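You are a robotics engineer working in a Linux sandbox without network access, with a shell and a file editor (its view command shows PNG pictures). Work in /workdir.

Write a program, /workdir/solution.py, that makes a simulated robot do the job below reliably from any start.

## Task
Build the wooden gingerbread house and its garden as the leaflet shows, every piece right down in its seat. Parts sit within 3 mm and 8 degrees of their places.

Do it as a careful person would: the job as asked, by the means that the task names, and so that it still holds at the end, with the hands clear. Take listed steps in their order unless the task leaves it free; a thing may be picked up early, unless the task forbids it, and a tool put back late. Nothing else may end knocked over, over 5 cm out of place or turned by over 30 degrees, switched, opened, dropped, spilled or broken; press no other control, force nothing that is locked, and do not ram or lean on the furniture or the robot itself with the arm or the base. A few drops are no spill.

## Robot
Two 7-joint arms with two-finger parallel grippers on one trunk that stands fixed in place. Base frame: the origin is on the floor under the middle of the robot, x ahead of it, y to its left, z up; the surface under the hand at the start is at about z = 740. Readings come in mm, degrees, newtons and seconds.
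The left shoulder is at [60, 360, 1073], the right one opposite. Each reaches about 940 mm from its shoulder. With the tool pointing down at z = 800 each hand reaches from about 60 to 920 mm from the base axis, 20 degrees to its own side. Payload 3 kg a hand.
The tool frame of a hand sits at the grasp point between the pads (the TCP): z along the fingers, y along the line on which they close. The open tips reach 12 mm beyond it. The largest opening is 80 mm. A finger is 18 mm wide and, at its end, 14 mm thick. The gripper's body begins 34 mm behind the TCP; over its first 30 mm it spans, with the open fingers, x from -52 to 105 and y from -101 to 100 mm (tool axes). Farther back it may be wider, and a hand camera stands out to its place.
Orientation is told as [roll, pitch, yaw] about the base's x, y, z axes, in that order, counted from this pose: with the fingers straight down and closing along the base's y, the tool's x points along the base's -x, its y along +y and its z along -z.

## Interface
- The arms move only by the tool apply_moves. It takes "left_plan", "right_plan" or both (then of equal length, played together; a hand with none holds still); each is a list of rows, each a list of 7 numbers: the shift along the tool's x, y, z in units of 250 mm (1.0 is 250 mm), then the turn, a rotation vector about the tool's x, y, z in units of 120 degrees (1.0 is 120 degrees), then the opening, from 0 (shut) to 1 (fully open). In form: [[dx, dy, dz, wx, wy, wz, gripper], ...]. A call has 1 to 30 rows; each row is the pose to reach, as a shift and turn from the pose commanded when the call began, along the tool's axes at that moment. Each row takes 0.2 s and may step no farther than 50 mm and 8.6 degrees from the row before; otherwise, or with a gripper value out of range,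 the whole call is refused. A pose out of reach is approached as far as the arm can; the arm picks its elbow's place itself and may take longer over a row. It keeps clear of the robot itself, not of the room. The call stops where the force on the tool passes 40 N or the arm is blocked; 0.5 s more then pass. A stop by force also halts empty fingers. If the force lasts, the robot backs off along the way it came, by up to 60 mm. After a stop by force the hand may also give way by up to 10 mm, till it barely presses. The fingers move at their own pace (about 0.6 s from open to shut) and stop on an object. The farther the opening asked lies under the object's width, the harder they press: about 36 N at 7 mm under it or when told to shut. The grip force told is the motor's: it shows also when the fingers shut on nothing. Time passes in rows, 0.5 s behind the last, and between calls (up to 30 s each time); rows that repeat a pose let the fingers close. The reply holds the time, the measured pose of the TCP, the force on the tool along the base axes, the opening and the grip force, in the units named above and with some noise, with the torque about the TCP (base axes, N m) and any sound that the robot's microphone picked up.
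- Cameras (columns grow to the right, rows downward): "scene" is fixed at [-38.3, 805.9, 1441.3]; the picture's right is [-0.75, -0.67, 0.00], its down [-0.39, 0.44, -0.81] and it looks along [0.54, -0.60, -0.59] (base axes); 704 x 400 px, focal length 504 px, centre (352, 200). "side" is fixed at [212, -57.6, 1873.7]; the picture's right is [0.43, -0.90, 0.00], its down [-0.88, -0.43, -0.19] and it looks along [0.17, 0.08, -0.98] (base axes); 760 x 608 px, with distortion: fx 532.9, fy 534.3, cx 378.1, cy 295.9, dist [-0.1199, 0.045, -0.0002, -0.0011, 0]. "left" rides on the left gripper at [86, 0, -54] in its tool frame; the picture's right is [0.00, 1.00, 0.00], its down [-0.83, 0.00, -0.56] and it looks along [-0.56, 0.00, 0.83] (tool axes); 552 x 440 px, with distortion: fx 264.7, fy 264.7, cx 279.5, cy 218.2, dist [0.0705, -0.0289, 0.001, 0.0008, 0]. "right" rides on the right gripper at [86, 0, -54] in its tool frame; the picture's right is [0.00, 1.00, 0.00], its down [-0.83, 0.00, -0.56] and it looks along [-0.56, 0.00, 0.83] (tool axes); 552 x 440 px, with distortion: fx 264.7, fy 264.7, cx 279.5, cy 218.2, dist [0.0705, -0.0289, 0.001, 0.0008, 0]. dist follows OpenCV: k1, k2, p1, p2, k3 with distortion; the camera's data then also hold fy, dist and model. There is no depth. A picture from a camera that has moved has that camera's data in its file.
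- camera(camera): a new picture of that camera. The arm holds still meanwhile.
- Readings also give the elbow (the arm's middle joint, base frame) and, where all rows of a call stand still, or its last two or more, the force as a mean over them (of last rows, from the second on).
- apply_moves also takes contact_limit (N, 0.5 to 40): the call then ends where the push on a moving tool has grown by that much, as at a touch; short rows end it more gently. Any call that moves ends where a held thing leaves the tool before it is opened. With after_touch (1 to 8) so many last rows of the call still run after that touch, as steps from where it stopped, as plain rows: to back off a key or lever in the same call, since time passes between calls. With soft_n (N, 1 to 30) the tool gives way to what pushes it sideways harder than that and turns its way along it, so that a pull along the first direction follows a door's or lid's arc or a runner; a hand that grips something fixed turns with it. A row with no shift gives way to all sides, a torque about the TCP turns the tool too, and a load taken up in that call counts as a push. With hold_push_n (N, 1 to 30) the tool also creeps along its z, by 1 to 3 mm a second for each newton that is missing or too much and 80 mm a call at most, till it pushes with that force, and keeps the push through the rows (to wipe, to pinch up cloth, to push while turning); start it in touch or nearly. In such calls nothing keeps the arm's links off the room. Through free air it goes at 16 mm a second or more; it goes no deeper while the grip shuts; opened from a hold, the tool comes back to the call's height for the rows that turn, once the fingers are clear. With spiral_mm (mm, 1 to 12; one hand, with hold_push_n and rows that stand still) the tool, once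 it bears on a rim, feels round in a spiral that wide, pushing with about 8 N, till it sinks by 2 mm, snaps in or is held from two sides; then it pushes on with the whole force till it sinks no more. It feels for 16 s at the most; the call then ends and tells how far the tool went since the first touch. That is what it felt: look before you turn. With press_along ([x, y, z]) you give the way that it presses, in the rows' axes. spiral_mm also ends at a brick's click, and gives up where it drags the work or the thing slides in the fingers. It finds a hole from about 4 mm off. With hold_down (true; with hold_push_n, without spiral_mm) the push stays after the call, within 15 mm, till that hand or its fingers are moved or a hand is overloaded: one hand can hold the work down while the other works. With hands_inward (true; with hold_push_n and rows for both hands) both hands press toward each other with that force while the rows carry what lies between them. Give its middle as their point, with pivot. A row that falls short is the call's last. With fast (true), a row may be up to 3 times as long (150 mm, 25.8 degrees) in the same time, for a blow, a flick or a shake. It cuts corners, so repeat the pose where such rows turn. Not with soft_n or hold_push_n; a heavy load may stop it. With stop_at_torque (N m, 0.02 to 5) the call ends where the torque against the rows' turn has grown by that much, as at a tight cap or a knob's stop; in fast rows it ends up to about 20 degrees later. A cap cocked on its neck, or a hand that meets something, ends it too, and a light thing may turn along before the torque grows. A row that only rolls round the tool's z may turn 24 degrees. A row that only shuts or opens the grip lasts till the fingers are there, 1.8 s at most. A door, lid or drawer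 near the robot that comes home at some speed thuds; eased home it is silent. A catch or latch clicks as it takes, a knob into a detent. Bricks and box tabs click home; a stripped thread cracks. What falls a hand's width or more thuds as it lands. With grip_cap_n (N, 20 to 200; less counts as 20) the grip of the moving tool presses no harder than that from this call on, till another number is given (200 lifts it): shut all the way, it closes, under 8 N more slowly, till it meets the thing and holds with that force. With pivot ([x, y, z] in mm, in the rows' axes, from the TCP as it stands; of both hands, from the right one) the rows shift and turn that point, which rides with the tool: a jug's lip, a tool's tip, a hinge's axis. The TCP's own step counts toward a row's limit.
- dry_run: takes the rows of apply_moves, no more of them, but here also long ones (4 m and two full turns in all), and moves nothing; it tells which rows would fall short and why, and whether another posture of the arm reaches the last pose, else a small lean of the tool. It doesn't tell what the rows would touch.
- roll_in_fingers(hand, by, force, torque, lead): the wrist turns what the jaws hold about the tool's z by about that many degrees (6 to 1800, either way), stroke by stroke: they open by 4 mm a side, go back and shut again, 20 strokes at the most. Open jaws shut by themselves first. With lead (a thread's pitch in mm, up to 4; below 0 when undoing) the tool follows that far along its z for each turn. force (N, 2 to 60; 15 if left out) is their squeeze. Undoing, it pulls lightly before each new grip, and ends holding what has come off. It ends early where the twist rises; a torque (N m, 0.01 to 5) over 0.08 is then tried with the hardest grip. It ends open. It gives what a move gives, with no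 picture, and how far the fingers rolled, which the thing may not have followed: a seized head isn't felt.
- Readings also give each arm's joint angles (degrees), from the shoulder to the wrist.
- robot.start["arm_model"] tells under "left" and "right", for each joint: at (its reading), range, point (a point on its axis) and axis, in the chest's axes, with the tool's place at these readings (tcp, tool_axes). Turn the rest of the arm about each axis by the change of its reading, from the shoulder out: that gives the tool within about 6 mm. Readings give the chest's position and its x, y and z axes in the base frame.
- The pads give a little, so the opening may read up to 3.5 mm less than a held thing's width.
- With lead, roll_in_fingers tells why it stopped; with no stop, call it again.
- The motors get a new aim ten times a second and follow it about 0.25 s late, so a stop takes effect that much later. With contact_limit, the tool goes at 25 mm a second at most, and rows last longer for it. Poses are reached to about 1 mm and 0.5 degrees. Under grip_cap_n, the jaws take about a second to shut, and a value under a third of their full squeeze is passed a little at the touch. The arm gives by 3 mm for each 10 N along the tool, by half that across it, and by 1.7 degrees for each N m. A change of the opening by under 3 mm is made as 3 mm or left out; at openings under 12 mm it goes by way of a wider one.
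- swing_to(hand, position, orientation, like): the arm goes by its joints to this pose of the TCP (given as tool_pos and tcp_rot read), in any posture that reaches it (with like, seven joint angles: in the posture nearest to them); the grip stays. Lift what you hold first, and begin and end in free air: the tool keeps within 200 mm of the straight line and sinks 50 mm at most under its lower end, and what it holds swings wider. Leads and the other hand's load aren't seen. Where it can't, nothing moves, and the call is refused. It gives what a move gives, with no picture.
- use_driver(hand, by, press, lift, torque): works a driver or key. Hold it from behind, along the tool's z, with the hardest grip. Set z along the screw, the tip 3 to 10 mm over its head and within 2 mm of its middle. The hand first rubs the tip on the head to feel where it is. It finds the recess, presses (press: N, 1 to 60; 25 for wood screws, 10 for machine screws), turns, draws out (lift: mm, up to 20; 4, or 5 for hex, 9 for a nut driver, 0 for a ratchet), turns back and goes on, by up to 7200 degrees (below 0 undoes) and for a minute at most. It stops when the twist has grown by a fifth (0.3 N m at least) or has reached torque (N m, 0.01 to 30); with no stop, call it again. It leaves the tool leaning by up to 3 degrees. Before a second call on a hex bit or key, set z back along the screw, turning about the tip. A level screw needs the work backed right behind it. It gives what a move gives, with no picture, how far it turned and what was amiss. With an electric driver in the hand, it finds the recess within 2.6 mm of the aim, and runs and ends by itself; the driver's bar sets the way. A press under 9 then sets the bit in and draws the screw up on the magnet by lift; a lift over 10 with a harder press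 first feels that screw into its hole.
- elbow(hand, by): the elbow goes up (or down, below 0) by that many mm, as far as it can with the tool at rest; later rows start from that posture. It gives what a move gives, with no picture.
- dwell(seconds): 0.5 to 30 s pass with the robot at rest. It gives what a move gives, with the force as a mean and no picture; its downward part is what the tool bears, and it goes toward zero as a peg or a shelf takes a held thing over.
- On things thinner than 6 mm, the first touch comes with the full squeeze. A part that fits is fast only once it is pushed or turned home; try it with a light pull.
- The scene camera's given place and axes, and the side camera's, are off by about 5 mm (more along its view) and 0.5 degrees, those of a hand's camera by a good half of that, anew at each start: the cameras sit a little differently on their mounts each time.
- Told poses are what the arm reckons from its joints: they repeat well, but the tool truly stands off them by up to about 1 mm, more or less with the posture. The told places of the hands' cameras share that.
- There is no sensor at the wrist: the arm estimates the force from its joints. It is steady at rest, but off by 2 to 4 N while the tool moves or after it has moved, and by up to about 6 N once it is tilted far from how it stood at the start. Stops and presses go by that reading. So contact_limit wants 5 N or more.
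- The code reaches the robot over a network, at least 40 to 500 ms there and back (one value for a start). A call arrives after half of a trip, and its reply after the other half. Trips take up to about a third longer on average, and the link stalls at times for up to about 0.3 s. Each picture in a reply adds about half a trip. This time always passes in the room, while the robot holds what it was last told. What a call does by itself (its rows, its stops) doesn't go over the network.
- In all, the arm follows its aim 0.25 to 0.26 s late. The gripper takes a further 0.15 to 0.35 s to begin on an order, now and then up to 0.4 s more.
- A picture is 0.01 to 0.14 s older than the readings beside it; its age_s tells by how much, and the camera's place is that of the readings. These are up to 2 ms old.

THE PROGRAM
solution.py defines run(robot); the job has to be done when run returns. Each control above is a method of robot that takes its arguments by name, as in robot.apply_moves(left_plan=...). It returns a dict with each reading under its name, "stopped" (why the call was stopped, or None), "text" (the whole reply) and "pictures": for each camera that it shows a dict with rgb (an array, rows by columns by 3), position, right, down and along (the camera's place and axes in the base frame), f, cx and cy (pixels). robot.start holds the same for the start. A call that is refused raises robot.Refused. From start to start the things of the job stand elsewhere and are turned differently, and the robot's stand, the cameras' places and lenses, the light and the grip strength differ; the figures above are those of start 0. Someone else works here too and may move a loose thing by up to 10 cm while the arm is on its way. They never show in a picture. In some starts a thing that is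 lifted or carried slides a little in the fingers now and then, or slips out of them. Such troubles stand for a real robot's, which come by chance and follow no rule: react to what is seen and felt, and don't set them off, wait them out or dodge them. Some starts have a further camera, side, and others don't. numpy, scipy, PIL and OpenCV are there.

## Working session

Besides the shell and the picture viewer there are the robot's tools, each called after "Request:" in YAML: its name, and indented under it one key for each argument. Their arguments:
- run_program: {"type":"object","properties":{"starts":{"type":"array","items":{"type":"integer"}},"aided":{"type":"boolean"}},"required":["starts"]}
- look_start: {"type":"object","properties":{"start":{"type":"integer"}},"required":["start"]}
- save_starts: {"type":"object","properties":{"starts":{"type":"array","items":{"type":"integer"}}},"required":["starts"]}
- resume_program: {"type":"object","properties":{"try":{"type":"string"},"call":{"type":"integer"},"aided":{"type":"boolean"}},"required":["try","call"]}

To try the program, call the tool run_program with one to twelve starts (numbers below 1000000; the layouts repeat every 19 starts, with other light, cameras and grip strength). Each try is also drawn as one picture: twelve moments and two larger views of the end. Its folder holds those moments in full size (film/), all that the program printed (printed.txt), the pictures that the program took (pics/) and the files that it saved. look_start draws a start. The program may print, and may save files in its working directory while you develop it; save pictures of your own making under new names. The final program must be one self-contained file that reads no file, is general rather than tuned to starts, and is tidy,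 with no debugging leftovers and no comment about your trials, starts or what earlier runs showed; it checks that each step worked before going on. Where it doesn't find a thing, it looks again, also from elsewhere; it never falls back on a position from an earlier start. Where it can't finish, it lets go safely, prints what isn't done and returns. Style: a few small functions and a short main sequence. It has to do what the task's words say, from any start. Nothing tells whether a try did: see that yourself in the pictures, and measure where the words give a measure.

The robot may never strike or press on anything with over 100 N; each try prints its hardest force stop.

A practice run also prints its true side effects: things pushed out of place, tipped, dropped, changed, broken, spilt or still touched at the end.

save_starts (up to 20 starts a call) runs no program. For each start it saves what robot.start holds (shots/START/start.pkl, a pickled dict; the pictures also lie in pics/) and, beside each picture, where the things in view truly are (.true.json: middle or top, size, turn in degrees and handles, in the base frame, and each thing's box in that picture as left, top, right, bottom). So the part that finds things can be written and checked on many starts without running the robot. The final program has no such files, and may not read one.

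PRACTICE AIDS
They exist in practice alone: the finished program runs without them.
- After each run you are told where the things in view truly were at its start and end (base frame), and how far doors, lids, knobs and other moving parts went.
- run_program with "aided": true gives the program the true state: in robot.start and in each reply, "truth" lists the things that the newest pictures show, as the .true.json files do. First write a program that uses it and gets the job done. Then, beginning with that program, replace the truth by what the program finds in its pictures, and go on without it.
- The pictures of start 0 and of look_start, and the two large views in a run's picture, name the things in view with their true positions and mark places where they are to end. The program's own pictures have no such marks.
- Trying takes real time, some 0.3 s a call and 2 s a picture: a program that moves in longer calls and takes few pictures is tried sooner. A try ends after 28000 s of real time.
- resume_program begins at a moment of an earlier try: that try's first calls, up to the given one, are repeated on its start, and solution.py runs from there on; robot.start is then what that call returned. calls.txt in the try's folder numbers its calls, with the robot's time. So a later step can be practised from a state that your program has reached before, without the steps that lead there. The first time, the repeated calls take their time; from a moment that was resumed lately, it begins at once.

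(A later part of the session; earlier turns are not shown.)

```bash
cd /workdir/dev; sed -n 255,265p p5_plan.py; cat -n p4_arm.py
```

```text
    def _cases(self, grip):
        """For each twin of the part with which this grip keeps the hand above ground, its number and the tool."""
        tools = self.frames[:1 if grip.play == ROUGH else None] @ grip.frame
        corners = np.r_[PALM.corners, fingers(grip.width + SPARE).corners] @ tools[:, :3, :3].transpose(0, 2, 1)
        corners += tools[:, None, :3, 3]
        heights = corners[..., 2] - self.site.level_at(corners.reshape(-1, 3)).reshape(len(tools), -1)
        wrists = tools[:, 2, 3] - 207 * tools[:, 2, 2]
        free = (heights.min(1) > 0.7) & (tools[:, 2, 2] < 0.1) & (wrists > TABLE_Z + 110)
        return [(grip, number, tools[number]) for number in np.flatnonzero(free)]

     1	# ---------------------------------------------------------------- the arms
     2	
     3	class Chain:
     4	    """The joints of an arm, for telling beforehand what it can reach."""
     5	
     6	    def __init__(self, model, chest):
     7	        self.at, self.limits = np.array(model['at']), np.array(model['range'])
     8	        self.points, self.axes = apply(chest, np.array(model['point'])), unit(np.array(model['axis']) @ chest[:3, :3].T)
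     9	        self.tool = chest @ pose(model['tcp'], Rotation.from_matrix(np.transpose(model['tool_axes'])).as_matrix())
    10	        back, inward = -self.axes[0, 2] * self.axes[4], self.axes[0, 2] * self.axes[5]
    11	        self.forearm = pose(self.points[5], Rotation.align_vectors([back, inward], [X, Z])[0].as_matrix())
    12	        self.limits[3, 0] = 30          # beyond this the elbow turns over
    13	
    14	    def forward(self, joints):
    15	        """The tool's poses at many sets of joint angles, and their Jacobians."""
    16	        frames, lines = np.tile(pose(), (len(joints), 1, 1)), []
    17	        for point, axis, angles in zip(self.points, self.axes, (joints - self.at).T):
    18	            lines.append((frames[:, :3, :3] @ point + frames[:, :3, 3], frames[:, :3, :3] @ axis))
    19	            step = np.tile(pose(), (len(joints), 1, 1))
    20	            step[:, :3, :3] = Rotation.from_rotvec(angles[:, None] * axis, degrees=True).as_matrix()
    21	            step[:, :3, 3] = point - step[:, :3, :3] @ point
    22	            frames = frames @ step
    23	        frames = frames @ self.tool
    24	        return frames, np.stack([np.c_[np.radians(np.cross(axis, frames[:, :3, 3] - point)), 4 * axis]
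    25	                                 for point, axis in lines], axis=2)
    26	
    27	    def wrist(self, tool, joints):
    28	        """The pose of the forearm's end with the tool at this pose."""
    29	        for k in (6, 5):
    30	            tool = tool @ inverse(self.tool) @ shift(*self.points[k]) @ turn(self.axes[k], self.at[k] - joints[k]) \
    31	                @ shift(*-self.points[k]) @ self.tool
    32	        return tool @ inverse(self.tool) @ self.forearm
    33	
    34	    def solve(self, targets):
    35	        """Joint angles for many poses, and how many degrees each set keeps from the limits (below 0: out of reach)."""
    36	        joints, margins = self._descend(targets, 0)
    37	        tight = np.flatnonzero(margins < 10)
    38	        if len(tight):
    39	            others, room = self._descend(targets[tight], 55)
    40	            better = room > margins[tight] + 3
    41	            joints[tight[better]], margins[tight[better]] = others[better], room[better]
    42	        return joints, margins
    43	
    44	    def alike(self, joints, near):
    45	        """The shoulder has two sets of angles for each posture; gives the usable one that is nearer to those."""
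    46	        other = joints * (1, -1, 1, 1, 1, 1, 1) - np.copysign(180, joints) * (1, 0, 1, 0, 0, 0, 0)
    47	        usable = (np.abs(other) < self.limits[:, 1] - 12)[:3].all()
    48	        return other if usable and np.linalg.norm(other - near) < np.linalg.norm(joints - near) else joints
    49	
    50	    def _descend(self, targets, swing):
    51	        """Solves with the elbow up and swung out by about that angle."""
    52	        bearing = np.degrees(np.arctan2(*(targets[:, :2, 3] - self.points[0, :2]).T[::-1]))
    53	        yaw = np.degrees(np.arctan2(-targets[:, 0, 1], targets[:, 1, 1]))
    54	        easy = np.tile([0.7 * swing, 25 + 0.3 * swing, -swing, 100, 0.4 * swing, 55, 0], (len(targets), 1))
    55	        easy[:, 0] += self.axes[0, 2] * bearing
    56	        easy[:, 6] = (-self.axes[0, 2] * (yaw - bearing) + 225) % 360 - 225
    57	        joints = easy.copy()
    58	        for pull in np.r_[np.full(18, 0.2), np.zeros(8)]:
    59	            frames, jacobians = self.forward(joints)
    60	            turns = Rotation.from_matrix(targets[:, :3, :3] @ frames[:, :3, :3].transpose(0, 2, 1))
    61	            errors = np.c_[targets[:, :3, 3] - frames[:, :3, 3], 4 * turns.as_rotvec(degrees=True)]
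    62	            roomy = np.clip(joints, self.limits[:, 0] + 25, self.limits[:, 1] - 25)
    63	            drift = pull * ((easy - joints) * [0, 0, 0.6, 0, 0.2, 0, 0] + 3 * (roomy - joints))
    64	            rest = errors - dot(jacobians, drift[:, None])
    65	            gains = np.linalg.solve(jacobians @ jacobians.transpose(0, 2, 1) + 0.2 * np.eye(6), rest[..., None])
    66	            joints = np.clip(joints + np.clip(drift + (gains * jacobians).sum(1), -12, 12), *self.limits.T)
    67	        margins = np.minimum(joints - self.limits[:, 0], self.limits[:, 1] - joints).min(1)
    68	        return joints, np.where(np.linalg.norm(errors, axis=1) < 1, margins, -1)
    69	
    70	
    71	def interpolated(poses, step):
    72	    """Poses along these, at most step mm and 7.5 degrees apart, without the first."""
    73	    result = []
    74	    for start, end in zip(poses, poses[1:]):
    75	        six = twist(inverse(start) @ end)
    76	        count = int(max(np.linalg.norm(six[:3]) / step, np.linalg.norm(six[3:]) / 7.5)) + 1
    77	        result += [start @ untwist(six * (k + 1) / count) for k in range(count)]
    78	    return result
    79	
    80	
    81	class Hand:
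    82	    """One arm with its gripper and its camera."""
    83	
    84	    def __init__(self, robot, side):
    85	        self.robot, self.side, self.sign = robot, side, 1 if side == 'left' else -1
    86	        chest = pose(robot.start['chest position'], np.transpose(robot.start['chest axes']))
    87	        self.chain = Chain(robot.start['arm_model'][side], chest)
    88	        self.mount, self.tint, self.offset, self.bias = MOUNT, np.zeros(2), pose(), pose()
    89	        self.opening, self.load, self.grip = OPEN, None, None
    90	        self.hold, self.doubt = None, 0     # the load's pose in the hand, and how far that may be off
    91	        self.read(robot.start)
    92	
    93	    def read(self, reply, step=None):
    94	        """Takes in the readings after a call that was to make this step; tells whether it ran to its end.
    95	
    96	        Rows count from the commanded pose, about which the readings scatter; so a running mean tracks that pose.
    97	        """
    98	        rotation = Rotation.from_euler('xyz', reply[self.side + '_tcp_rot'], degrees=True).as_matrix()
    99	        self.reading = pose(reply[self.side + '_tool_pos'], rotation) @ DOWN
   100	        self.width, self.joints = reply[self.side + '_width'], np.array(reply[self.side + '_joint angles'])
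   101	        miss = twist(inverse(self.reading) @ self.commanded @ step) if step is not None else np.full(6, 9)
   102	        self.stopped = reply['stopped'] or 'the arm leant on something' * ('leant on' in reply['text'])
   103	        ended = not self.stopped and np.abs(miss).max() < 4
   104	        doubt = self.gain + 0.08 + (np.linalg.norm(twist(step) * (1, 1, 1, 4, 4, 4)) / 150) ** 2 if ended else 1e6
   105	        self.gain, self.commanded = doubt / (doubt + 1), self.reading @ untwist(miss / (doubt + 1))
   106	        if self.load and (self.width < 2 or 'left the tool' in self.stopped):
   107	            raise Slip(f'the {self.load.kind} slipped out of the fingers')
   108	        return ended
   109	
   110	    @property
   111	    def frame(self):
   112	        return self.offset @ self.reading @ self.bias
   113	
   114	    @property
   115	    def aim(self):
   116	        return self.offset @ self.commanded @ self.bias
   117	
   118	    @property
   119	    def bodies(self):
   120	        return [(shape, self.frame @ frame) for shape, frame in hand_bodies(self.width)]
   121	
   122	    def look(self):
   123	        view = View(self.robot.camera(camera=self.side)['pictures'][self.side], self)
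   124	        self.bias = inverse(self.offset @ self.reading) @ view.tool
   125	        return view
   126	
   127	    def plan(self, poses):
   128	        rows = [np.zeros(6)]
   129	        for target in poses:
   130	            row = twist(inverse(self.aim) @ target)
   131	            either_way = row[3:], row[3:] - 360 * unit(row[3:])
   132	            row[3:] = min(either_way, key=lambda turns: np.linalg.norm(turns - rows[-1][3:]))
   133	            rows.append(row)
   134	        units = np.repeat([250, 120], 3)
   135	        return {self.side + '_plan': [[*map(float, row / units), self.opening / OPEN] for row in rows[1:]]}
   136	
   137	    def reaches(self, poses):
   138	        try:
   139	            return 'fall short' not in self.robot.dry_run(**self.plan(poses))['text']
   140	        except self.robot.Refused:
   141	            return False
   142	
   143	    def send(self, poses, **options):
   144	        try:
   145	            return self.robot.apply_moves(**self.plan(poses), **options)
   146	        except self.robot.Refused as refusal:
   147	            raise Trouble(f'a move was refused ({refusal})') from refusal
   148	
   149	    def move(self, *poses, step=40, **options):
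   150	        """Goes through the poses; tells whether nothing stopped it."""
   151	        poses = interpolated([self.aim, *poses], step)
   152	        return all(self.read(self.send(rows, **options), inverse(self.aim) @ rows[-1])
   153	                   for rows in [poses[k:k + 22] for k in range(0, len(poses), 22)])
   154	
   155	    def slide(self, vector, step, limit):
   156	        """Shifts the hand, till the force on it grows by the limit; tells whether it went all the way."""
   157	        return self.move(shift(*vector) @ self.aim, step=step, contact_limit=limit)
   158	
   159	    def press(self, direction, **options):
   160	        """Presses steadily in this direction for a second, or for as long as a spiral search takes."""
   161	        along = (direction @ self.frame[:3, :3]).tolist()
   162	        self.read(self.send([self.aim] * 5, hold_push_n=10, press_along=along, **options))
   163	
   164	    def set_opening(self, opening):
   165	        self.opening = min(opening, OPEN)
   166	        self.move(self.aim, self.aim)
   167	
   168	    def swing(self, end):
   169	        """Goes by the joints to this pose and into the arm's easy posture, unless it is nearly there."""
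   170	        easy, told = self.chain.solve(end[None])[0][0], inverse(self.offset) @ end @ inverse(self.bias)
   171	        if np.abs(self.joints - easy).max() > 25:
   172	            angles = Rotation.from_matrix((told @ DOWN)[:3, :3]).as_euler('xyz', degrees=True)
   173	            with contextlib.suppress(self.robot.Refused):
   174	                self.read(self.robot.swing_to(hand=self.side, position=told[:3, 3].tolist(),
   175	                                              orientation=angles.tolist(), like=easy.tolist()))
   176	
   177	
```

```bash
cd /workdir/dev; cat -n p6_site.py
```

```text
     1	# ---------------------------------------------------------------- keeping track of the table
     2	
     3	SURVEY = [      # the left hand's views of the table: x, y, yaw and pitch
     4	    (510, 60, 0, 22), (660, 130, -20, 25), (630, 420, 0, 30), (430, 280, 0, 30), (500, 520, 0, 22)]
     5	AROUND = [      # its views of a point: distance, yaw and pitch
     6	    (300, -80, 30), (260, -130, 25), (280, -40, 5), (280, 60, 30), (250, 30, 40), (250, 0, 10)]
     7	DEPTHS = {**dict.fromkeys(SEATS, 12), 'wall': 70, 'gable': 70, 'beam': 8, 'roof': 9.5, 'chimney': 11}
     8	STAND_INS = {'lollipop': 'chimney', 'chimney': 'lollipop'}      # parts with the same peg
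     9	MARGINS = (2.5, 0, -3)                  # kept round the palm's rough model: as a rule, and where nothing else will do
    10	LEVEL = [3, 3, 0.5, 0.1, 0.1, 3]        # how far a thing that rests on a level top may be off: shifts and turns
    11	SEATED = [0.6, 0.6, 0.3, 0.7, 0.7, 2]   # the same for a part in its place,
    12	RAISED = [0.5, 0.5, 2.5, 1, 1, 2]       # for one that may not be right down,
    13	LEANING = [1.5, 1.5, 1.5, 2, 2, 2]      # for one that leans on something,
    14	FREE = [4, 4, 4, 8, 8, 8]               # and for one that has only just been found
    15	
    16	
    17	class Site:
    18	    """The two hands and all that is known to be on the table."""
    19	
    20	    def __init__(self, robot):
    21	        self.hands = [Hand(robot, side) for side in ('left', 'right')]
    22	        self.things, self.decks, self.bounds = [], {}, None
    23	        self.seats, self.stores = [], []        # the places where parts belong, and those where they can wait
    24	        self.lost, self.failures = [], []       # parts to be looked for, and poses of the tool that did not work
    25	        self.margin = MARGINS[0]
    26	
    27	    def around(self, *without):
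    28	        """The things, less these and what they carry."""
    29	        return [t for t in self.things if t not in without and t.carrier not in without]
    30	
    31	    def solids(self, *without):
    32	        return [(t.shape, t.frame) for t in self.around(*without)]
    33	
    34	    def places(self, kind):
    35	        return [place for place in self.stores + self.seats if place.kind == kind]
    36	
    37	    def part_in(self, place):
    38	        return next((t for t in self.things if t.place is place), None)
    39	
    40	    def is_empty(self, place):
    41	        return all(np.linalg.norm((t.frame - place.frame)[:3, 3]) > 5 for t in self.things if t.kind in SEATS)
    42	
    43	    def other(self, hand):
    44	        return self.hands[hand is self.hands[0]]
    45	
    46	    def by_nearness(self, point):
    47	        return sorted(self.hands, key=lambda hand: -hand.sign * point[1])
    48	
    49	    def on_table(self, points, border):
    50	        return ((points[..., :2] > self.bounds[0] + border) & (points[..., :2] < self.bounds[1] - border)).all(-1)
    51	
    52	    def level_at(self, points):
    53	        """The height of the table or the deck under each point."""
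    54	        levels = np.full(len(points), TABLE_Z)
    55	        for deck in self.decks.values():
    56	            levels[over(deck, points)] = TABLE_Z + DECK
    57	        return levels
    58	
    59	    # ------------------------------------------------------------ getting about
    60	
    61	    def go(self, hand, end):
    62	        room, load = Room(self.solids(hand) + self.other(hand).bodies), hand.load and (hand.load.shape, hand.load.local)
    63	        for _ in range(2):
    64	            poses = route(hand, room, end, load)
    65	            if not hand.reaches(sampled(poses, 24)):
    66	                line = route(hand, room, end, load, straight=True)
    67	                poses = line if hand.reaches(sampled(line, 24)) else poses
    68	                note('  route', 'straight' if poses is line else 'short')  #D
    69	            if hand.move(*poses):
    70	                return
    71	            if hand.stopped:
    72	                break
    73	        raise Trouble(f'the {hand.side} hand was stopped on its way')
    74	
    75	    def park(self, hand):
    76	        """Takes the hand out of the way and unwinds its arm; where the joints bar the way, from high above."""
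    77	        end = shift(400, 540 * hand.sign, 1080) @ DOWN
    78	        if np.linalg.norm(hand.frame[:3, 3] - end[:3, 3]) < 20:
    79	            return
    80	        try:
    81	            self.go(hand, end)
    82	        except Trouble as trouble:
    83	            if hand.stopped or isinstance(trouble, Slip):
    84	                raise
    85	            hand.slide((0, 0, 1150 - hand.frame[2, 3]), 20, 20)
    86	        if hand.frame[2, 3] > 1060:
    87	            hand.swing(end)
    88	
    89	    def travel(self, hand, end, beyond=None):
    90	        """Brings the hand to a pose, with the other one out of the way; checks that the arm can go on to beyond."""
    91	        self.park(self.other(hand))
    92	        try:
    93	            self.go(hand, end)
    94	            if beyond is not None and not self.can_go_on(hand, beyond):
    95	                self.park(hand)
    96	                raise Trouble(f'the {hand.side} arm has no room to go on')
    97	        except Trouble as trouble:
    98	            self.failures += [beyond] * 2 * (beyond is not None and not isinstance(trouble, Slip))
    99	            raise
   100	
   101	    def can_go_on(self, hand, end):
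   102	        forearm = Room(self.solids(hand)).clearance(WRIST, hand.chain.wrist(end, hand.joints))
   103	        return forearm >= 0 and hand.reaches(interpolated([hand.aim, end], 15))
   104	
   105	    def look_from(self, hand, choices):
   106	        """For each list of poses, takes a picture from the first that the hand can take up freely."""
   107	        room, views = Room(self.solids()), []
   108	        for tools in choices:
   109	            for tool, joints, margin in zip(tools, *hand.chain.solve(np.array(tools))):
   110	                bodies = (PALM, tool), (fingers(OPEN), tool), (WRIST, hand.chain.wrist(tool, joints))
   111	                if margin > 5 and min(room.clearance(*body, 40) for body in bodies) >= 30:
   112	                    hand.opening = OPEN
   113	                    self.travel(hand, tool)
   114	                    views.append(hand.look())
   115	                    break
   116	        return views
   117	
   118	    def overview(self, hand, offset=(0, 0)):
   119	        aside = shift(*offset)
   120	        return self.look_from(hand, [[aside @ viewpoint((x, y * hand.sign, TABLE_Z), 400, yaw * hand.sign, pitch)]
   121	                                     for x, y, yaw, pitch in SURVEY])
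   122	
   123	    def circle_views(self, hand, point, scale=1.0):
   124	        return self.look_from(hand, [[viewpoint(point, scale * distance + more, yaw * hand.sign, pitch)
   125	                                      for more in (0, 50, 100)] for distance, yaw, pitch in AROUND])
   126	
   127	    # ------------------------------------------------------------ finding things
   128	
   129	    def search(self, kind, shape, views, without=(), near=None, reach=140, tumbled=False, hints=()):
   130	        """The likeliest pose in which the views show such a thing, or None."""
   131	        others, count = self.solids(*without), int(2500 / len(views) ** 0.5)
   132	        evidence = [Evidence(view, others) for view in views]
   133	
   134	        def possible(frames, level=None):
   135	            middles = frames[:, :3, :3] @ shape.middle + frames[:, :3, 3]
   136	            keep = self.on_table(middles, -10) & (kind in FIXTURES or level is None or self.level_at(middles) == level)
   137	            keep &= near is None or np.linalg.norm((middles - near)[:, :2], axis=1) < reach
   138	            return list(frames[keep & (kind != 'leaflet' or frames[:, 0, 1] > 0.8)])
   139	
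   140	        def judged(frame, spread):
   141	            frame, share = fit(shape, frame, views, spread, others=others)
   142	            likely = kind in FIXTURES or share > 0.45 and self.could_lie(kind, frame, without)
   143	            score = likely * share * likeness(shape, frame[None], evidence, 200)[0]
   144	            return frame, score * (0.93 if spread is FREE else 1), spread
   145	
   146	        levels = [TABLE_Z] if kind in FIXTURES else [TABLE_Z, TABLE_Z + DECK]
   147	        frames = [frame for level, rest, shown in itertools.product(levels, RESTS[kind], evidence)
   148	                  for frame in possible(resting_guesses(shape, shift(z=level) @ rest, shown, count), level)]
   149	        frames = frames and climb(shape, np.array(frames), evidence, [2 + shape.radius / 12] * 2 + [0, 0, 0, 5])
   150	        results = [judged(frame, LEVEL) for frame in frames[:5]] + [judged(frame, FREE) for frame in hints]
   151	        if tumbled:
   152	            frames = [frame for shown in evidence for frame in possible(tumbled_guesses(shape, shown, 8 * count))]
   153	            frames = frames and climb(shape, np.array(frames), evidence, [3 + shape.radius / 15] * 3 + [9] * 3, 90, 14)
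   154	            results += [judged(frame, FREE) for frame in frames[:6]]
   155	            results += [judged(place.frame, RAISED) for place in self.places(kind) if self.is_empty(place)]
   156	        if not results:
   157	            return None
   158	        frame, _, spread = best(results)
   159	        results += [judged(frame @ shift(*shape.middle) @ turn(axis, 180) @ shift(*-shape.middle), spread)
   160	                    for axis in (X, Y, Z) if kind != 'leaflet' and (spread is FREE or abs(frame[2, :3] @ axis) > 0.99)]
   161	        frame, score, _ = best(results)
   162	        note('search', kind, [(apply(f, shape.middle).round(), round(f[2, 2], 2), round(c, 2)) for f, c, _ in sorted(results, key=lambda r: -r[1])[:4]], views=views, show=[(shape, frame)], others=others)  #D
   163	        return frame if score > (0.25 if kind in FIXTURES else 0.35) else None
   164	
   165	    def could_lie(self, kind, frame, without):
   166	        """Tells whether a part at this pose touches something without being far inside it."""
   167	        middle = apply(frame, SHAPES[kind].middle)
   168	        if any(t.kind == kind and np.linalg.norm(t.middle - middle) < 10 for t in self.around(*without)):
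   169	            return False
   170	        sunk = any(np.linalg.norm((place.frame - frame)[:3, 3]) < 16 for place in self.places(kind))
   171	        return sunk or -7 < Room(self.solids(*without)).clearance(SHAPES[kind], frame) < 5
   172	
   173	    def discover(self, kind, views, **options):
   174	        """Adds a part that the views show and that is not known yet."""
   175	        frame = self.search(kind, SHAPES[kind], views, **options)
   176	        if frame is not None:
   177	            self.things.append(Thing(kind, frame))
   178	            self.lodge(self.things[-1])
   179	        return frame is not None
   180	
   181	    def lodge(self, part):
   182	        """Notes the place that a part is right down in, if there is one."""
   183	        part.place = None
   184	        for place in self.places(part.kind):
   185	            if not self.part_in(place) and is_down(part.kind, unsunk(part.frame, place), seat_pose(self, place)):
   186	                part.place = place
   187	        part.put(unsunk(part.frame, part.place), part.place and part.place.carrier)
   188	
   189	    def rounds(self, near):
   190	        """Sets of views from round a point, and then from all over the table."""
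   191	        views = []
   192	        for hand in self.by_nearness(near):
   193	            views = views + self.circle_views(hand, near * (1, 1, 0) + (TABLE_Z + DECK) * Z)
   194	            yield views
   195	        for offset in ((0, 0), (90, 60), (-70, -60)):
   196	            yield sum((self.overview(hand, offset) for hand in self.hands), [])
   197	
   198	    def find(self, kind, near):
   199	        """Looks for a part till it is found, and makes sure of it from close by."""
   200	        for views in filter(None, self.rounds(near)):
   201	            self.verify(views)
   202	            frame = self.search(kind, SHAPES[kind], views, tumbled=True)
   203	            if frame is not None:
   204	                point = apply(frame, SHAPES[kind].middle)
   205	                close = self.circle_views(self.by_nearness(point)[0], point, 0.6 + SHAPES[kind].radius / 300)
   206	                self.follow_decks(close)
   207	                close += views * (len(close) < 3)
   208	                if self.discover(kind, close, near=point, reach=60, tumbled=True, hints=[frame]):
   209	                    return True
   210	        return False
   211	
   212	    def lose(self, part):
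   213	        part.put(part.frame, None)
   214	        self.things.remove(part)
   215	        self.lost.append(part)
   216	
   217	    def take_stock(self):
   218	        while self.lost and not any(hand.load for hand in self.hands):
   219	            self.find(self.lost[0].kind, self.lost[0].middle)
   220	            self.lost.pop(0)
   221	
   222	    # ------------------------------------------------------------ the first look round
   223	
   224	    def survey(self):
   225	        """Finds the decks and the leaflet, gauges both cameras on the board, and finds the loose parts."""
   226	        views = {hand: self.overview(hand) for hand in self.hands}
   227	        for hand in self.hands:
   228	            find_pads(hand, views[hand])
   229	        self.bounds = table_bounds(sum(views.values(), []))
   230	        for kind in FIXTURES:
   231	            self.add_fixture(kind, sum(views.values(), []))
   232	        self.gauge_cameras(views)
   233	        seen = sum(views.values(), [])
   234	        self.follow_decks(seen)
   235	        leaflet = next(t for t in self.things if t.kind == 'leaflet')
   236	        self.refit(leaflet, seen, LEVEL, rested(leaflet.shape, leaflet.frame, TABLE_Z))
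   237	        for kind in ('roof', 'beam', 'chimney', 'gumdrop'):
   238	            self.lost += [Thing(kind, self.decks['board'].frame) for _ in SEATS[kind] if not self.discover(kind, seen)]
   239	
   240	    def add_fixture(self, kind, views):
   241	        shape = Assembly([(SHAPES[name], seat) for name, seat in [(kind, pose()), *STOCK.get(kind, [])]])
   242	        frame = self.search(kind, shape, views)
   243	        if frame is None:
   244	            frame = self.search(kind, shape, sum((self.overview(hand, (-60, 0)) for hand in self.hands), []))
   245	        if frame is None:
   246	            raise Trouble(f'the {kind} is not to be found')
   247	        thing = Thing(kind, frame)
   248	        self.things.append(thing)
   249	        if kind not in STOCK:
   250	            return
   251	        self.decks[kind] = thing
   252	        for name, seats in {'board': SEATS, 'tray': TRAY_SEATS, 'rack': RACK_SEATS}[kind].items():
   253	            for seat in seats:
   254	                place = Thing(name, seat, thing, 13 if kind == 'rack' else DEPTHS[name])
   255	                (self.seats if kind == 'board' else self.stores).append(place)
   256	                if name in STAND_INS and (kind, name) != ('board', 'chimney'):
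   257	                    self.stores.append(Thing(STAND_INS[name], seat, thing, DEPTHS[STAND_INS[name]]))
   258	                if any(seat is stocked for _, stocked in STOCK[kind]):
   259	                    self.things.append(Thing(name, seat, thing))
   260	                    self.things[-1].place = place
   261	
   262	    def gauge_cameras(self, views):
   263	        """Finds where each camera sits on its hand, and shifts each arm's frame so that both agree on the board."""
   264	        board, found = self.decks['board'], {}
   265	        for hand in self.hands[::-1]:
   266	            views[hand] += self.circle_views(hand, board.middle)
   267	            found[hand] = calibrate(hand, views[hand], board.shape, board.local)
   268	            board.local = rested(board.shape, found[hand], TABLE_Z)
   269	        for hand in self.hands:
   270	            hand.offset = shift(*(board.frame - found[hand])[:3, 3])
   271	            for view in views[hand]:
   272	                view.tool = hand.offset @ view.tool
   273	            note('mount', hand.side, twist(hand.mount @ inverse(MOUNT)), hand.offset[:3, 3], hand.tint)  #D
   274	
   275	    # ------------------------------------------------------------ measuring known things
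   276	
   277	    def follow(self, deck, views, *without):
   278	        """Measures a deck anew, together with the parts in it."""
   279	        stock = [(t.shape, t.local) for t in self.around(*without) if t.carrier is deck]
   280	        whole = Assembly([(deck.shape, pose()), *stock])
   281	        others, guess = self.solids(deck), rested(deck.shape, deck.frame, TABLE_Z)
   282	        frame, share = fit(whole, guess, views, LEVEL, others=others)
   283	        note('follow', deck.kind, twist(inverse(deck.frame) @ frame), share, views=views, show=[(whole, frame)], others=others)  #D
   284	        if share < 0.6:
   285	            guesses = [guess @ shift(*aside) for aside in circle(0, 0, 6, 6)]
   286	            guesses += [self.search(deck.kind, whole, views, [deck], deck.middle)] if share < 0.45 else []
   287	            refits = [fit(whole, start, views, LEVEL, others=others) for start in guesses if start is not None]
   288	            if best(refits)[1] > share + 0.12:
   289	                frame, share = best(refits)
   290	                note('REFOLLOW', deck.kind, twist(inverse(deck.frame) @ frame), share, views=views, show=[(whole, frame)], others=others)  #D
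   291	        if share < 0.3:
   292	            raise Trouble(f'the {deck.kind} is not where it was')
   293	        deck.local = frame
   294	
   295	    def follow_decks(self, views):
   296	        for deck in self.decks.values():
   297	            if sum(view.shows(deck.middle[None], fingers=False)[0] for view in views) > 1:
   298	                with contextlib.suppress(Trouble):
   299	                    self.follow(deck, views)
   300	
   301	    def focus(self, place, views):
   302	        """Measures a deck more finely near this place, by the holes round it."""
   303	        deck = place.carrier
   304	        others = [(t.shape, t.frame) for t in self.things if t is not deck]
   305	        deck.local, _ = fit(deck.shape.marks_near(place.local[:3, 3], 45), deck.frame, views,
   306	                            [1.5, 1.5, 1, 0.05, 0.05, 0.2], place.frame, others, (3, 3, 2, 1.5, 1.5))
   307	
   308	    def refit(self, part, views, spread, guess=None):
   309	        """Measures a part anew; gives the share of its edges that were found."""
   310	        others = self.solids(part) + (part.carrier.bodies if part.carrier in self.hands else [])
   311	        frame, share = fit(part.shape, part.frame if guess is None else guess, views, spread, others=others)
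   312	        note('refit', part.kind, twist(inverse(part.frame) @ frame), share, views=views, show=[(part.shape, frame)], others=others)  #D
   313	        if share > 0.3:
   314	            part.put(unsunk(frame, part.place), part.carrier)
   315	        return share
   316	
   317	    def refit_placed(self, part, views):
   318	        """Measures a part that is down in a place, where it may lean as far as its play allows."""
   319	        known, seat = part.frame, nearest_twin(part.kind, seat_pose(self, part.place), part.frame)
   320	        share = self.refit(part, views, SEATED, seat)
   321	        if share < 0.65:
   322	            leans = np.r_[circle(0, 0, 1.7, 4), circle(0, 0, 3.4, 8)]
   323	            leaning = [known] + [seat @ turn((*lean, 0), 1) for lean in leans]
   324	            guess, better = best(fit(part.shape, guess, views, SEATED, others=self.solids(part)) for guess in leaning)
   325	            if better > share + 0.1:
   326	                return self.refit(part, views, SEATED, guess)
   327	        return share
   328	
   329	    def refit_loose(self, part, views):
   330	        part.local = shift(z=max(TABLE_Z - apply(part.frame, part.shape.corners)[:, 2].min(), 0)) @ part.frame
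   331	        rest = rested(part.shape, part.frame, self.level_at(part.middle[None])[0])
   332	        resting = np.abs(apply(rest, part.shape.corners) - apply(part.frame, part.shape.corners)).max() < 2.5
   333	        return self.refit(part, views, LEVEL, rest) if resting else self.refit(part, views, LEANING)
   334	
   335	    def locate(self, part, views):
   336	        """Measures a part before it is gripped; notes it as lost if it is gone."""
   337	        if part.carrier in self.hands:
   338	            self.refit(part, views, LEANING)
   339	            return
   340	        if part.place:
   341	            self.follow(part.carrier, views)
   342	        share = self.refit_placed(part, views) if part.place else self.refit_loose(part, views)
   343	        least = 0.55 if part.kind in PLATES and not part.place else 0.4
   344	        if share < least + 0.1 and not part.place:
   345	            frame = self.search(part.kind, part.shape, views, [part], part.middle, hints=[part.frame])
   346	            if frame is not None and fit(part.shape, frame, views, LEVEL, others=self.solids(part))[1] > share + 0.1:
   347	                part.local = nearest_twin(part.kind, frame, part.frame)
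   348	                share = self.refit_loose(part, views)
   349	        if share < least:
   350	            self.lose(part)
   351	            raise Trouble(f'the {part.kind} is not where it was')
   352	
   353	    def verify(self, views):
   354	        """Checks that the parts which these views show well are still where they were; notes the others as lost."""
   355	        self.follow_decks(views)
   356	        for part in [t for t in self.things if t.kind in SEATS and (t.place or t).depth < 20]:
   357	            showing = [view for view in views if shows_well(view, part, self.solids(part))]
   358	            if len(showing) > 1:
   359	                share = self.refit(part, showing, RAISED) if part.place else self.refit_loose(part, showing)
   360	                if share < 0.3 or part.place and not is_down(part.kind, part.frame, seat_pose(self, part.place)):
   361	                    self.lose(part)
   362	
   363	
   364	def shows_well(view, part, others):
   365	    if np.linalg.norm(view.camera[:3, 3] - part.middle) >= 380:
   366	        return False
   367	    facing = facing_edges(part.shape, part.frame, view)
   368	    return len(visible_edges(part.shape, part.frame, view, others)) > 0.4 * len(facing)
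   369	
   370	
   371	def over(deck, points):
   372	    """Tells which points lie over a deck."""
   373	    return deck.shape.distances(apply(inverse(deck.frame), points) * (1, 1, 0) - 0.5 * Z)[:, 0] < 0
   374	
   375	
   376	def rested(shape, frame, level):
   377	    """The pose nearest to this one in which the shape rests on a top at that level."""
   378	    rest = shape.resting(-frame[2, :3])
   379	    rotation = frame[:3, :3] @ rest[:3, :3].T
   380	    rest = turn(Z, np.degrees(np.arctan2(rotation[1, 0] - rotation[0, 1], rotation[0, 0] + rotation[1, 1]))) @ rest
   381	    return shift(*(apply(frame, shape.middle) - apply(rest, shape.middle))[:2], level) @ rest
   382	
   383	
   384	def unsunk(frame, place):
   385	    """Raises a measured pose that lies a little deeper than the place allows, as it may in a view from above."""
   386	    sunk = place.frame[2, 3] - frame[2, 3] if place else 0
   387	    return shift(z=sunk * (0 < sunk < 8)) @ frame
   388	
   389	
   390	def is_down(kind, frame, seat):
   391	    """Tells whether a part is right down in a seat; pegs and grooves leave no room to be down and yet off to a side."""
   392	    error = twist(inverse(nearest_twin(kind, seat, frame)) @ frame)
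   393	    aside = 1 if kind in ('beam', 'roof') else 0.5
   394	    return np.linalg.norm(error[:3] * (aside, aside, 1)) < 2.4 and np.linalg.norm(error[3:]) < 7
   395	
   396	
   397	def bearers_of(site, place):
   398	    kind = {'beam': 'gable', 'roof': 'gable', 'chimney': 'beam'}.get(place.kind) if place in site.seats else None
   399	    return [part for part in site.things if part.kind == kind and part.place in site.seats]
   400	
   401	
   402	def seat_pose(site, place):
   403	    """Where a part has to go: the beam, the roof and the chimney follow the parts that bear them."""
   404	    bearers = bearers_of(site, place)
   405	    if not bearers:
   406	        return place.frame
   407	    top = (120 if bearers[0].kind == 'gable' else 20) * Z
   408	    offsets = [apply(part.frame, top) - apply(part.place.frame, top) for part in bearers]
   409	    middle = shift(*np.mean(offsets, axis=0)[:2])
   410	    if len(bearers) == 1:
   411	        return middle @ place.frame
   412	    line = bearers[0].place.middle - bearers[1].place.middle
   413	    yaw = np.degrees(np.cross(line, offsets[0] - offsets[1])[2] / (line @ line))
   414	    centre = (bearers[0].place.middle + bearers[1].place.middle) / 2
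   415	    return middle @ shift(*centre) @ turn(Z, yaw) @ shift(*-centre) @ place.frame
   416	
   417	
```

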